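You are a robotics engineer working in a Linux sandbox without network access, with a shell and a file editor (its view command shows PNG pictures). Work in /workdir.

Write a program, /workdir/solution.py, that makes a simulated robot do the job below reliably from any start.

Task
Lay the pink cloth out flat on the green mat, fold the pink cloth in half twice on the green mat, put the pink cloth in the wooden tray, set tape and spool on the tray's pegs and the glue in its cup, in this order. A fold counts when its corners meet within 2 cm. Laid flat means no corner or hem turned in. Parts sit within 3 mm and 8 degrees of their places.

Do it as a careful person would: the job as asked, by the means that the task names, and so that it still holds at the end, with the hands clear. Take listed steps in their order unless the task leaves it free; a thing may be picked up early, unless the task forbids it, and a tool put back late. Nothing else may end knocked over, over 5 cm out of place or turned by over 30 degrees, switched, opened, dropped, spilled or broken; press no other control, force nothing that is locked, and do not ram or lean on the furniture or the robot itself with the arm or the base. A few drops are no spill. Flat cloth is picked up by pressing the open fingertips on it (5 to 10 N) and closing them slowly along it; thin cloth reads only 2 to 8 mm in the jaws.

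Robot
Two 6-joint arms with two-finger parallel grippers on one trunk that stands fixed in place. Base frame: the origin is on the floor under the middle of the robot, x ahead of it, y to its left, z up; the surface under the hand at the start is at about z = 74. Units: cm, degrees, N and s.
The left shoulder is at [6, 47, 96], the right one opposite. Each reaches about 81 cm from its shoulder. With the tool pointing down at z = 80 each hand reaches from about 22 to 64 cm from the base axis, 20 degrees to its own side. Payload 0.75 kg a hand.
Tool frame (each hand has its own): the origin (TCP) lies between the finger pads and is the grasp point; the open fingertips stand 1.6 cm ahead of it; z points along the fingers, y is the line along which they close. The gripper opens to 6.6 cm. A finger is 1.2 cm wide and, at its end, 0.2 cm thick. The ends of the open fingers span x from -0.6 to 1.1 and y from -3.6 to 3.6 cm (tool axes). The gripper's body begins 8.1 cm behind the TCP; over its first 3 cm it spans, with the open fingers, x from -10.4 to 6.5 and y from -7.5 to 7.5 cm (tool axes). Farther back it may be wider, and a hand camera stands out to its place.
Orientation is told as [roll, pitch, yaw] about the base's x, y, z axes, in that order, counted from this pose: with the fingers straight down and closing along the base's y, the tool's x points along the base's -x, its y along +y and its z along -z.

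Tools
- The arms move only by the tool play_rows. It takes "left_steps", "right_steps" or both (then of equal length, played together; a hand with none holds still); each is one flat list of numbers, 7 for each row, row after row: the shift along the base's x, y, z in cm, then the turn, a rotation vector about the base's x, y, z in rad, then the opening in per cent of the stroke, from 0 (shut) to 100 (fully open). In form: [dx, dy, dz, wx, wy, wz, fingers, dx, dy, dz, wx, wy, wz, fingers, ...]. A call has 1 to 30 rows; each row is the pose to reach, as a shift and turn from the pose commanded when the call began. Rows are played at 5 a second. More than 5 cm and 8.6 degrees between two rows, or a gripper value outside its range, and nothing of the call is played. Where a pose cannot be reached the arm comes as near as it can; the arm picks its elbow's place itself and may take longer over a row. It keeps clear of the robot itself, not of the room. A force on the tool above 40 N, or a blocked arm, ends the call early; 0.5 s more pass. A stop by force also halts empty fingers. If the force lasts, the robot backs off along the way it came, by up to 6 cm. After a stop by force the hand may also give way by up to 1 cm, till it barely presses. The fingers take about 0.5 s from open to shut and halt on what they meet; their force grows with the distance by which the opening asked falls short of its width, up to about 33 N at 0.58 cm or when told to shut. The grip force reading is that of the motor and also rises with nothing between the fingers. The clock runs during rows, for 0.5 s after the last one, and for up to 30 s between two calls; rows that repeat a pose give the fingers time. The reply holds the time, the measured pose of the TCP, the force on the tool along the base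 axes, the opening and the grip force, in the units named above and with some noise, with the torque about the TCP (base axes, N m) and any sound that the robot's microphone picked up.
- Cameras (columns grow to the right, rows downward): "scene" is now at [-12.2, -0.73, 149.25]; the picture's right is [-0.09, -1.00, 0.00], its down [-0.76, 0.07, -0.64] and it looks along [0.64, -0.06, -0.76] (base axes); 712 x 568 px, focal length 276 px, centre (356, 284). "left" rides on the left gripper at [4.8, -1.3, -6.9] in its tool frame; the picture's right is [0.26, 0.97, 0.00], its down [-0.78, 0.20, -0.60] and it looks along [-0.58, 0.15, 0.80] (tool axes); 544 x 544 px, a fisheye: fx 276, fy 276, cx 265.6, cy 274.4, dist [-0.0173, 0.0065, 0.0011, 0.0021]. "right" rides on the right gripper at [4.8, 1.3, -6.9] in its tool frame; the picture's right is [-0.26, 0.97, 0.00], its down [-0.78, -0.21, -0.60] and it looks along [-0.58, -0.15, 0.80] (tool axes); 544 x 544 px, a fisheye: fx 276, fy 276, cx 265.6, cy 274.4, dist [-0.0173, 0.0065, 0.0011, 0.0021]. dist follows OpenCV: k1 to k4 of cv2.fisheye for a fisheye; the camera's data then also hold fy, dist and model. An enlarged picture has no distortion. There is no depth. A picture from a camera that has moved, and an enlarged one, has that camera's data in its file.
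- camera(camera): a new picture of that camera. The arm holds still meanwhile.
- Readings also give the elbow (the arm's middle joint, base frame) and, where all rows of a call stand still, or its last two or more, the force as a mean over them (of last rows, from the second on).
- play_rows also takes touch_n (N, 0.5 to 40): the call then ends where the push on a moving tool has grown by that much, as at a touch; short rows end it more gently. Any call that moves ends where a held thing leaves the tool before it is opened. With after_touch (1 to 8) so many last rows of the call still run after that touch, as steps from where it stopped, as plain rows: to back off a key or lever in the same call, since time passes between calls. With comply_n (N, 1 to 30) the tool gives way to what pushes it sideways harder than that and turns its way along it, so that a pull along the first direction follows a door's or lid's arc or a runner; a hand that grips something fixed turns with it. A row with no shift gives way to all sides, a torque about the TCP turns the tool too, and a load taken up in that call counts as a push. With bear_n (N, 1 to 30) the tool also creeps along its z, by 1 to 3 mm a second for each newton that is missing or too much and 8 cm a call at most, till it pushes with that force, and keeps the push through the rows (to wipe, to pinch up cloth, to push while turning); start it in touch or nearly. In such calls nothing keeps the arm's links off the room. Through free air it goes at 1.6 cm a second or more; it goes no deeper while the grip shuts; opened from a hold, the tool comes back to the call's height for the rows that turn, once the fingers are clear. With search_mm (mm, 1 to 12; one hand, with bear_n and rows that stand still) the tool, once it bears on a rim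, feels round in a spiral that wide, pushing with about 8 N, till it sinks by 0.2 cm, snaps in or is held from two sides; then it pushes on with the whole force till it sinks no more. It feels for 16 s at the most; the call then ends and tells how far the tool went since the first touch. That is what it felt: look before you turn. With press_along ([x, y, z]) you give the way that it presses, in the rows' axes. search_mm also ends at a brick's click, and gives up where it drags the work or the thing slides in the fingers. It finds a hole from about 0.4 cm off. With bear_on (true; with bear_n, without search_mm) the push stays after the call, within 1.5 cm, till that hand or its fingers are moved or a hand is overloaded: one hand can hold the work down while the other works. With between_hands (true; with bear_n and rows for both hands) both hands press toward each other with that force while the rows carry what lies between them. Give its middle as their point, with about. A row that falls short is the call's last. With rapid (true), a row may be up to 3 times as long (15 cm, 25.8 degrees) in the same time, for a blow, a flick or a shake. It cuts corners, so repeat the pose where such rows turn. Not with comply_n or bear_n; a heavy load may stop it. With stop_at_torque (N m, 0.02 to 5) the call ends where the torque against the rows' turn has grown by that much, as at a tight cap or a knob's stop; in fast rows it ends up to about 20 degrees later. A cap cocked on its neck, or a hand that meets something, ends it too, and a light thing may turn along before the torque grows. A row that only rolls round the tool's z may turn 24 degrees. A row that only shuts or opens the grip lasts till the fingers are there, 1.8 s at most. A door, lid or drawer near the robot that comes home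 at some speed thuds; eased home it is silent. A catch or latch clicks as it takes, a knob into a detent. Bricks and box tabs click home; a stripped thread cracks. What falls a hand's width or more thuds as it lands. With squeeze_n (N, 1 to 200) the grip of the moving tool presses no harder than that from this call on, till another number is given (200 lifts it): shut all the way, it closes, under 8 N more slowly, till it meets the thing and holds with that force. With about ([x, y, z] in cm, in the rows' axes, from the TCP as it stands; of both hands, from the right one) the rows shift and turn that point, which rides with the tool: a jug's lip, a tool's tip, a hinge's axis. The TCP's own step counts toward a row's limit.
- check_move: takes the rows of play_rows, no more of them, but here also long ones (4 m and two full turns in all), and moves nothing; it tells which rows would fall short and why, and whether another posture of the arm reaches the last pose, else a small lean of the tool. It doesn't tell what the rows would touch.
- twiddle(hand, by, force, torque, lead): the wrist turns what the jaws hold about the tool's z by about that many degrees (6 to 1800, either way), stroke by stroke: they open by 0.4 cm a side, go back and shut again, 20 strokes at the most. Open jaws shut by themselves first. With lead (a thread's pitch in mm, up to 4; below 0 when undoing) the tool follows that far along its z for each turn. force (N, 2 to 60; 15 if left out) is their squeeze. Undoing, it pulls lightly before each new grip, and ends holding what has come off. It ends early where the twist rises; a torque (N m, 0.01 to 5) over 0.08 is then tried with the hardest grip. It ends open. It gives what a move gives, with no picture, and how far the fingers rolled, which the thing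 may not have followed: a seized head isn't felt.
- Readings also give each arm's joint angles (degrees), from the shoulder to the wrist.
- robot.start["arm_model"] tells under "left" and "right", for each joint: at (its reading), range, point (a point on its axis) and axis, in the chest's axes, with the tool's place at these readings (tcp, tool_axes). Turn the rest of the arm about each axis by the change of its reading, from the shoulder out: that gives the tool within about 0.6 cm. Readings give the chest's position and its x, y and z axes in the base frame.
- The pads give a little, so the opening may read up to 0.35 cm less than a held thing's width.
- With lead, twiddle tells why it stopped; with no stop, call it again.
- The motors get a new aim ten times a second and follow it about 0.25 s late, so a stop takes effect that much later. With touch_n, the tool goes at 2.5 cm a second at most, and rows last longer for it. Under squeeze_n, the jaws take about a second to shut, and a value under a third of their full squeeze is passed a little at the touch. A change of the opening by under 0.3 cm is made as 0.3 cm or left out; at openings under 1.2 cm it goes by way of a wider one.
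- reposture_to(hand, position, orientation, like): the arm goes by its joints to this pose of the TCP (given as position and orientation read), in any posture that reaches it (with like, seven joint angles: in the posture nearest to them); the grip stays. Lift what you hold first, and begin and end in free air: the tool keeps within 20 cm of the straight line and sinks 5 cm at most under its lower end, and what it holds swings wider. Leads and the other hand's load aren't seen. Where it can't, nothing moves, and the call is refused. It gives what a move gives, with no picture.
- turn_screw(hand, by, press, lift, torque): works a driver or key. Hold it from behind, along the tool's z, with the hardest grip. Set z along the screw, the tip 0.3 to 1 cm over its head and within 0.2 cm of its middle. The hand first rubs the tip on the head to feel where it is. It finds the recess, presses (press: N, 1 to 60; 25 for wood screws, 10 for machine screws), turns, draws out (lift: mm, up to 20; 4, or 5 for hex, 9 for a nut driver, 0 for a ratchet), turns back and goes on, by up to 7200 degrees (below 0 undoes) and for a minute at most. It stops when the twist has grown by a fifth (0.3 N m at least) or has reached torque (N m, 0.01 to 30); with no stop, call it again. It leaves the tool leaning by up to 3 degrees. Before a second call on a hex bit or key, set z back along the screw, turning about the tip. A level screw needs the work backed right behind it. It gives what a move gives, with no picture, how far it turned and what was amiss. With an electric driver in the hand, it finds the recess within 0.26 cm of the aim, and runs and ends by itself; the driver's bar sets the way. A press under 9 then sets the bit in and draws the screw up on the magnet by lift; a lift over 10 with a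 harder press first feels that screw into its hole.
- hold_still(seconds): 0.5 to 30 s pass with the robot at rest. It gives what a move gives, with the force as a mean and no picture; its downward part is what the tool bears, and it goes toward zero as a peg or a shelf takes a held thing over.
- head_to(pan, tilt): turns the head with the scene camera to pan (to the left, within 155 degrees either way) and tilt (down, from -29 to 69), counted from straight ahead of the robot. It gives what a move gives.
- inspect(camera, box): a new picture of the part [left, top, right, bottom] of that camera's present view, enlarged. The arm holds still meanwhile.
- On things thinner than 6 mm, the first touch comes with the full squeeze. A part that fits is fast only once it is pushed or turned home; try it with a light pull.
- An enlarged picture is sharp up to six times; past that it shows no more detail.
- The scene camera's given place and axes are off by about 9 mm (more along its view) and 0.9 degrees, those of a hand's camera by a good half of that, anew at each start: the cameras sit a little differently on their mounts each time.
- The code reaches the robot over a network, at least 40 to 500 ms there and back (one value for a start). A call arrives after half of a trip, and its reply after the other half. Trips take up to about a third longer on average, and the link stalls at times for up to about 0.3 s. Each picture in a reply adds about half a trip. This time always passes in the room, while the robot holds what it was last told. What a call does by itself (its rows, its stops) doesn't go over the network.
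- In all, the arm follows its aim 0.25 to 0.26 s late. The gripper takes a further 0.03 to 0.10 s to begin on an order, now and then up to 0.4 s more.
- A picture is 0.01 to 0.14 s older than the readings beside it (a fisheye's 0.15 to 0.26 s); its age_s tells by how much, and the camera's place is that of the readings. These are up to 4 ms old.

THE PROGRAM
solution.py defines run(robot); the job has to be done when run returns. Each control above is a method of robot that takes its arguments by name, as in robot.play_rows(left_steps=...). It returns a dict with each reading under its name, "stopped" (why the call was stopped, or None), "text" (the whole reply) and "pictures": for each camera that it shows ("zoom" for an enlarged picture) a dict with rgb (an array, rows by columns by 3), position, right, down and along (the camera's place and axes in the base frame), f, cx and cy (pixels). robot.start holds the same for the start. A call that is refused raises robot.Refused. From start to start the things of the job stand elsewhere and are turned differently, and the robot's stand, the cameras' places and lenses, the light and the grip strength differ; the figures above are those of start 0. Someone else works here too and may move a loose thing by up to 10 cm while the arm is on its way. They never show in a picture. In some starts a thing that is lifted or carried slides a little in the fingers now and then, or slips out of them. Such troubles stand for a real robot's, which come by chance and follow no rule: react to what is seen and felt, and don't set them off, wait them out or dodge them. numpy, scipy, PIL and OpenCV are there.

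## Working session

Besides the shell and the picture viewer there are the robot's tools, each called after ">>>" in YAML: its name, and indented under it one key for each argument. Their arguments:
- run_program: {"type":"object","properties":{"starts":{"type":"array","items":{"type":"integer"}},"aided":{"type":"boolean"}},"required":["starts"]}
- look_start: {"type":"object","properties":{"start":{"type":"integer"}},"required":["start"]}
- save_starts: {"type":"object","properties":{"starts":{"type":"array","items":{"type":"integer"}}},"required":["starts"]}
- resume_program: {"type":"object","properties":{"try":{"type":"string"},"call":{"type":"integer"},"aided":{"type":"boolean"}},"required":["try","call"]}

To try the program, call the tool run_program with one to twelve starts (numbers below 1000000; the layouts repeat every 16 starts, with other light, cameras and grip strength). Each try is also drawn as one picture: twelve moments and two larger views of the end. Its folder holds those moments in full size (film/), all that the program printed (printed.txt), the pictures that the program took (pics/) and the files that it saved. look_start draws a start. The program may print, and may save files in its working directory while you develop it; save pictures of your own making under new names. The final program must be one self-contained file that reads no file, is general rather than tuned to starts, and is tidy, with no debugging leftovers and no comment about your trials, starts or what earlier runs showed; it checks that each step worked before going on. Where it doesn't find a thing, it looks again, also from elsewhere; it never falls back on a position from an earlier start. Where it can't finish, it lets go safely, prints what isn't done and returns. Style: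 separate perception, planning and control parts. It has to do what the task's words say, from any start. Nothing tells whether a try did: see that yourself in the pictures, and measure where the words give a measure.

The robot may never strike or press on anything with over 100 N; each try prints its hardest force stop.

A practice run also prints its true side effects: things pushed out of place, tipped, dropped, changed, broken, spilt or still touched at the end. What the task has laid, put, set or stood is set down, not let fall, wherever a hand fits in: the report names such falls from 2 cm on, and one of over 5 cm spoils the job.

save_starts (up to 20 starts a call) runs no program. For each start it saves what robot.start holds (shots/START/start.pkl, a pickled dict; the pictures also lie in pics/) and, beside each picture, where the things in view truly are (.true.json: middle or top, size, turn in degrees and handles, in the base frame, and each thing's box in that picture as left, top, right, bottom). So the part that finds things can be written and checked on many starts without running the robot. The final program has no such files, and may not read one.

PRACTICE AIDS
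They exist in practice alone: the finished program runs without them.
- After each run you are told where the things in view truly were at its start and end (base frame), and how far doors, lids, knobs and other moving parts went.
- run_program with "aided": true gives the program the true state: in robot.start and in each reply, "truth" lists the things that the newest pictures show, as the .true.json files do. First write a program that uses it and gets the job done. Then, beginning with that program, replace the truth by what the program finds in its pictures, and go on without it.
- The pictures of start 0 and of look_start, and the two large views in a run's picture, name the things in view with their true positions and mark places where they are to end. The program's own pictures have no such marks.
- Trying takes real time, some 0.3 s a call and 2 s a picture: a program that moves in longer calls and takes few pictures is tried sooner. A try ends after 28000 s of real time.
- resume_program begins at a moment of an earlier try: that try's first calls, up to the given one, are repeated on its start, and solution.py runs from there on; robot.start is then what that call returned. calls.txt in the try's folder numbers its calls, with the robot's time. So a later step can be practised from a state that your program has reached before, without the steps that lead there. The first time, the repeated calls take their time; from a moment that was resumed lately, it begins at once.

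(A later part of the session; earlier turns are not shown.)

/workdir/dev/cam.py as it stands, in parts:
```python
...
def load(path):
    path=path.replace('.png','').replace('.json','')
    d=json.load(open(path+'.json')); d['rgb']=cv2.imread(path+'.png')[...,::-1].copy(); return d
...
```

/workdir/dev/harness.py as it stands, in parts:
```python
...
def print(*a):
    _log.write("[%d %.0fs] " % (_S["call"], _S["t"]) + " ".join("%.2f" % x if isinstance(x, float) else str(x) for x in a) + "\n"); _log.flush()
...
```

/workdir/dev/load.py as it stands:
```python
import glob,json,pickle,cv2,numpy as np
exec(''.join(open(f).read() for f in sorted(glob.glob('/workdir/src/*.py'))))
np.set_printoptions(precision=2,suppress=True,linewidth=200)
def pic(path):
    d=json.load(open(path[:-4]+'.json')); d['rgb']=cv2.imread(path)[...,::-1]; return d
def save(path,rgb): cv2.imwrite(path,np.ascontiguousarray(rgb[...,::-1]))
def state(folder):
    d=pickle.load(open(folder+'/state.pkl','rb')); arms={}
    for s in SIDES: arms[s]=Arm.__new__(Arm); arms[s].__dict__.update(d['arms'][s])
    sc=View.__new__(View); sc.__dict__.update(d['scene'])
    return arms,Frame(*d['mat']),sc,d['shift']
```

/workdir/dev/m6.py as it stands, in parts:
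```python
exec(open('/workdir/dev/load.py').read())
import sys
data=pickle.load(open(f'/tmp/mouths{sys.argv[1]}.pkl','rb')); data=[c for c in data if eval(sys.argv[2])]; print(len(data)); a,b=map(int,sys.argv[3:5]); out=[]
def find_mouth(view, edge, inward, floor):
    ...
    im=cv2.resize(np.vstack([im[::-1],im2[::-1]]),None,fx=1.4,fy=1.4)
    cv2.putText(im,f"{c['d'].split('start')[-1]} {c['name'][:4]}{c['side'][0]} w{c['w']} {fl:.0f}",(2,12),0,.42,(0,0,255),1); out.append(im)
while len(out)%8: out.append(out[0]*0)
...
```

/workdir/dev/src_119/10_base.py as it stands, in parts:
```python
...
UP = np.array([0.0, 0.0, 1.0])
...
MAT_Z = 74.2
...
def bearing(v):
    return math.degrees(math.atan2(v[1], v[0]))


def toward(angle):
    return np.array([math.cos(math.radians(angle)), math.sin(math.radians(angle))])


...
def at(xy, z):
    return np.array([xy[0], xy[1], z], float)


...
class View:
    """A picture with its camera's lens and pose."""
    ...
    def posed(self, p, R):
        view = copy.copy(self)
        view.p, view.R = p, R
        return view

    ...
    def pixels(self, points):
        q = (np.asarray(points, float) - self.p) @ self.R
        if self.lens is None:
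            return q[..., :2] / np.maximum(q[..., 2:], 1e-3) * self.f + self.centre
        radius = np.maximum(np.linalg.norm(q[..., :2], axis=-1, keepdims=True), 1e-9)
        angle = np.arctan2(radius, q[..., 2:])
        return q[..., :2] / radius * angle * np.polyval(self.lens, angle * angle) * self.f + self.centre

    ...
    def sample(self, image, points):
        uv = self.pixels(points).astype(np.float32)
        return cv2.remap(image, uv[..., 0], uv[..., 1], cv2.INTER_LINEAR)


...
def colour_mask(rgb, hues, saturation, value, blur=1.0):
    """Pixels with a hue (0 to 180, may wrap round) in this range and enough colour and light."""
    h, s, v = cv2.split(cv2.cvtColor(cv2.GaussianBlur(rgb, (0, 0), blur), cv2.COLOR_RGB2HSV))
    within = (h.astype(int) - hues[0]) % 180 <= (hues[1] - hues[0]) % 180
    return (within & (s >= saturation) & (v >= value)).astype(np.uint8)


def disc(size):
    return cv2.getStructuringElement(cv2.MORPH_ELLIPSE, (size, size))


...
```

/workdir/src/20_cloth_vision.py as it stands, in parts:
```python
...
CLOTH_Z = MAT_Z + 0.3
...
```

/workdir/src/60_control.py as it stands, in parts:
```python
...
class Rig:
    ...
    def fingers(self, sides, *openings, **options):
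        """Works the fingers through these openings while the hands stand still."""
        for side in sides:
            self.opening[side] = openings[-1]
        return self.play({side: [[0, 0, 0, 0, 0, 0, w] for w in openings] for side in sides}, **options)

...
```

View /tmp/m.png

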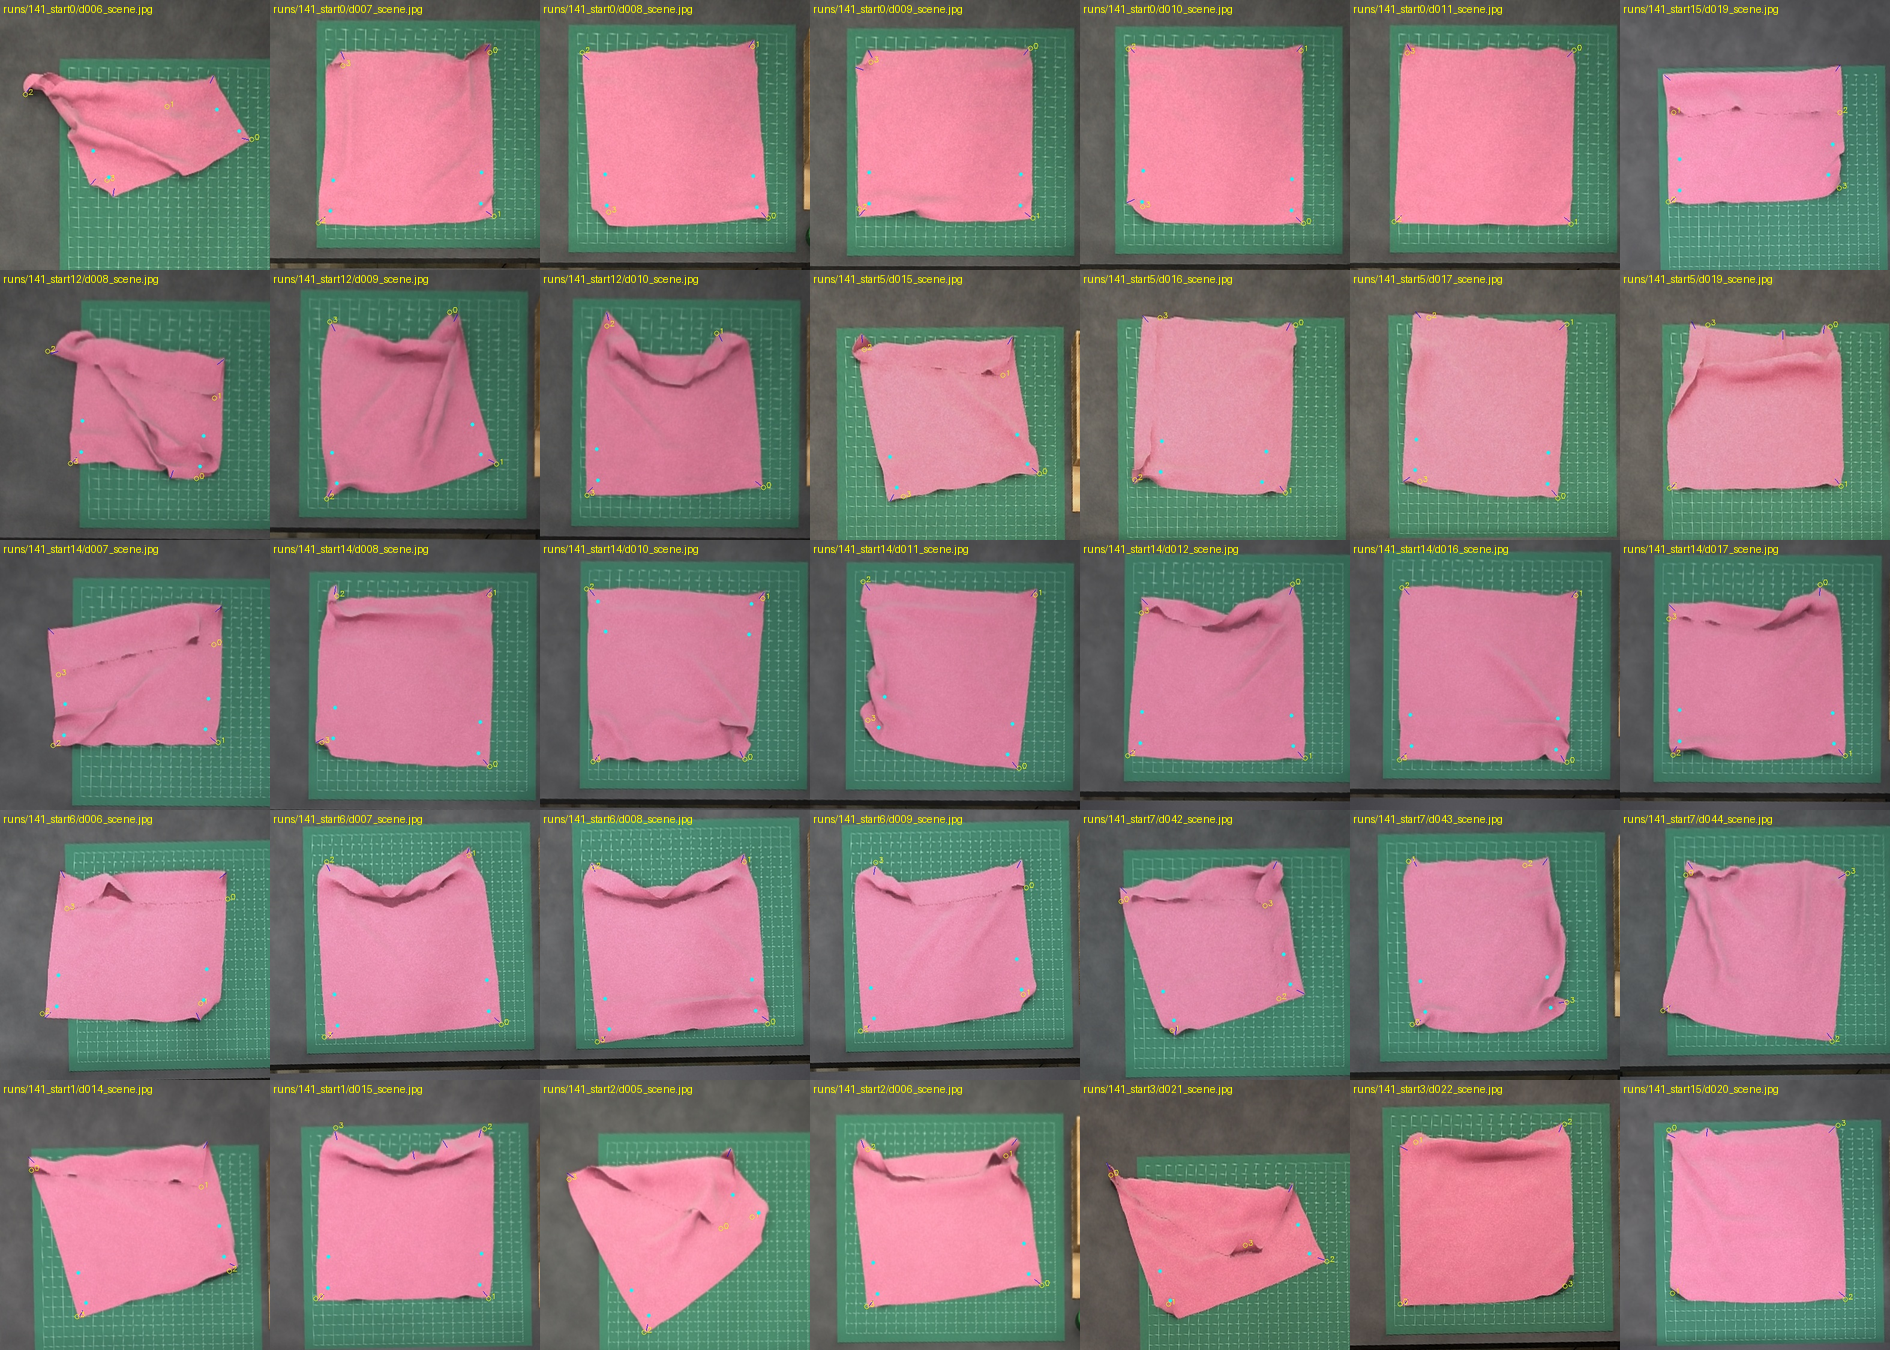

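```bash
cd /workdir; cp -r src dev/src_141
cat >> src/20_cloth_vision.py <<'EOF'


# ======================================================================== perception: cloth, from a hand

def near_cloth_mask(rgb):
    """The cloth in a hand camera's picture, where it may be washed out to white and tints the dark fingers."""
    pink = colour_mask(rgb, (150, 6), 25, 60) > 0
    bright = np.percentile(rgb[..., 0][pink], 75) if pink.any() else 255
    return cv2.morphologyEx(colour_mask(rgb, (150, 6), 25, 0.58 * bright) | (rgb.min(2) > 225), cv2.MORPH_OPEN, disc(5))


class Patch:
    """A piece of a plane in a hand camera's picture, to be scanned forward; two-part ways are level."""
    CELL = 0.05

    def __init__(self, view, origin, forward, rows, sideways, columns):
        self.rows, self.columns = np.arange(*rows, self.CELL), np.arange(*columns, self.CELL)
        points = origin + self.rows[:, None, None] * np.r_[forward, 0.0][:3] + self.columns[:, None] * np.r_[sideways, 0.0][:3]
        self.light = view.sample(cv2.GaussianBlur(view.rgb, (0, 0), 1.0).max(2), points)
        self.cloth = view.sample(near_cloth_mask(view.rgb), points) > 0

    def first(self, mask):
        """For each column, how far forward the mask begins."""
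        return self.rows[np.where(mask.any(0), mask.argmax(0), -1)]


def find_mouth(view, edge, inward):
    """The point of the cloth's edge, near this one, that stands off the floor the most, as told by its shadow."""
    along = toward(bearing(inward) + 90.0)
    patch = Patch(view, edge, inward, (-1.0, 3.0), along, (-3.1, 3.1))
    if patch.cloth.mean() > 0.95:
        return edge[:2] - inward
    depths = patch.first(patch.cloth)
    dark = patch.light < 0.55 * np.percentile(patch.light[~patch.cloth], 70)
    shade = (dark & (np.abs(depths - patch.rows[:, None] - 0.5) < 0.5)).sum(0) * patch.CELL
    shade = np.convolve(shade, np.ones(25) / 25, "same") * np.exp(-(patch.columns / 3.5) ** 2)
    aside = np.clip(patch.columns[shade.argmax()], -2.5, 2.5) if shade.max() > 0.1 else 0.0
    return edge[:2] + aside * along + min(np.percentile(depths[np.abs(patch.columns - aside) < 2.0], 20), 1.5) * inward


class Bite(NamedTuple):
    """How the cloth lies on the lower finger: how far it covers that, and how far it goes on to the corner."""
    cover: float
    tail: float


def find_bite(view, tip, R, nook):
    face = Patch(view, tip, -R[:, 2], (0.1, 4.0), R[:, 0], (-0.3, 0.3))
    beside = Patch(view, tip + 0.2 * UP, -nook.along, (0.5, 9.0), nook.inward, (0.0, 1.0))
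    return Bite(float(np.median(face.first(~face.cloth))), float(np.percentile(beside.first(~beside.cloth), 70)))


def find_corner(view, expected, ahead, outward):
    """Where a corner of the lying cloth is, whose edges face these ways; an edge that is not seen is as expected."""
    corner = np.array(expected)
    for way, other, stretch in ((ahead, outward, (1.5, 5.0)), (outward, ahead, (1.0, 3.0))):
        patch = Patch(view, at(expected, CLOTH_Z), -way, (-3.5, 3.5), -other, stretch)
        short = np.median(patch.first(patch.cloth))
        corner -= short * way * (abs(short) < 3.0)
    return corner
EOF
cat > dev/m7.py <<'EOF'
exec(open('/workdir/dev/load.py').read())
import sys
data=pickle.load(open(f'/tmp/mouths{sys.argv[1]}.pkl','rb')); data=[c for c in data if eval(sys.argv[2])]; print(len(data), data[0].keys()); a,b=map(int,sys.argv[3:5]); out=[]
for c in data[a:b]:
    v=View(pic(c['file'])).posed(*c['view'])
    im=v.rgb.copy(); m=find_mouth(v,at(c['edge'],MAT_Z),c['inward'])
    mask=near_cloth_mask(v.rgb); cs,_=cv2.findContours(mask,cv2.RETR_LIST,cv2.CHAIN_APPROX_NONE); cv2.drawContours(im,cs,-1,(255,255,0),1)
    cv2.circle(im,v.pixels(at(c['edge'],MAT_Z)).round().astype(int).tolist(),3,(0,0,255),-1)
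    cv2.circle(im,v.pixels(at(m,MAT_Z)).round().astype(int).tolist(),3,(0,255,255),-1)
    u=v.pixels(at(c['edge'],MAT_Z)).round().astype(int); im=cv2.getRectSubPix(im,(230,230),(float(u[0]),float(u[1])))
    cv2.putText(im,f"{c['d'].split('start')[-1]} {c['name'][:4]}{c['side'][0]} w{c['w']}",(2,12),0,.42,(0,0,255),1); out.append(im)
while len(out)%8: out.append(out[0]*0)
save('/tmp/m.png',np.vstack([np.hstack(out[k:k+8]) for k in range(0,len(out),8)]))
EOF
python3 dev/m7.py 119 "True" 60 108
```

```text
186 dict_keys(['d', 'side', 'inward', 'name', 'file', 'stage', 'slant', 'dev', 'stop', 'ARCH_BERTH', 'ARCH_INSET', 'ARCH_WIDTH', 'SKIM', 'w', 'edge', 'view', 'low'])
```

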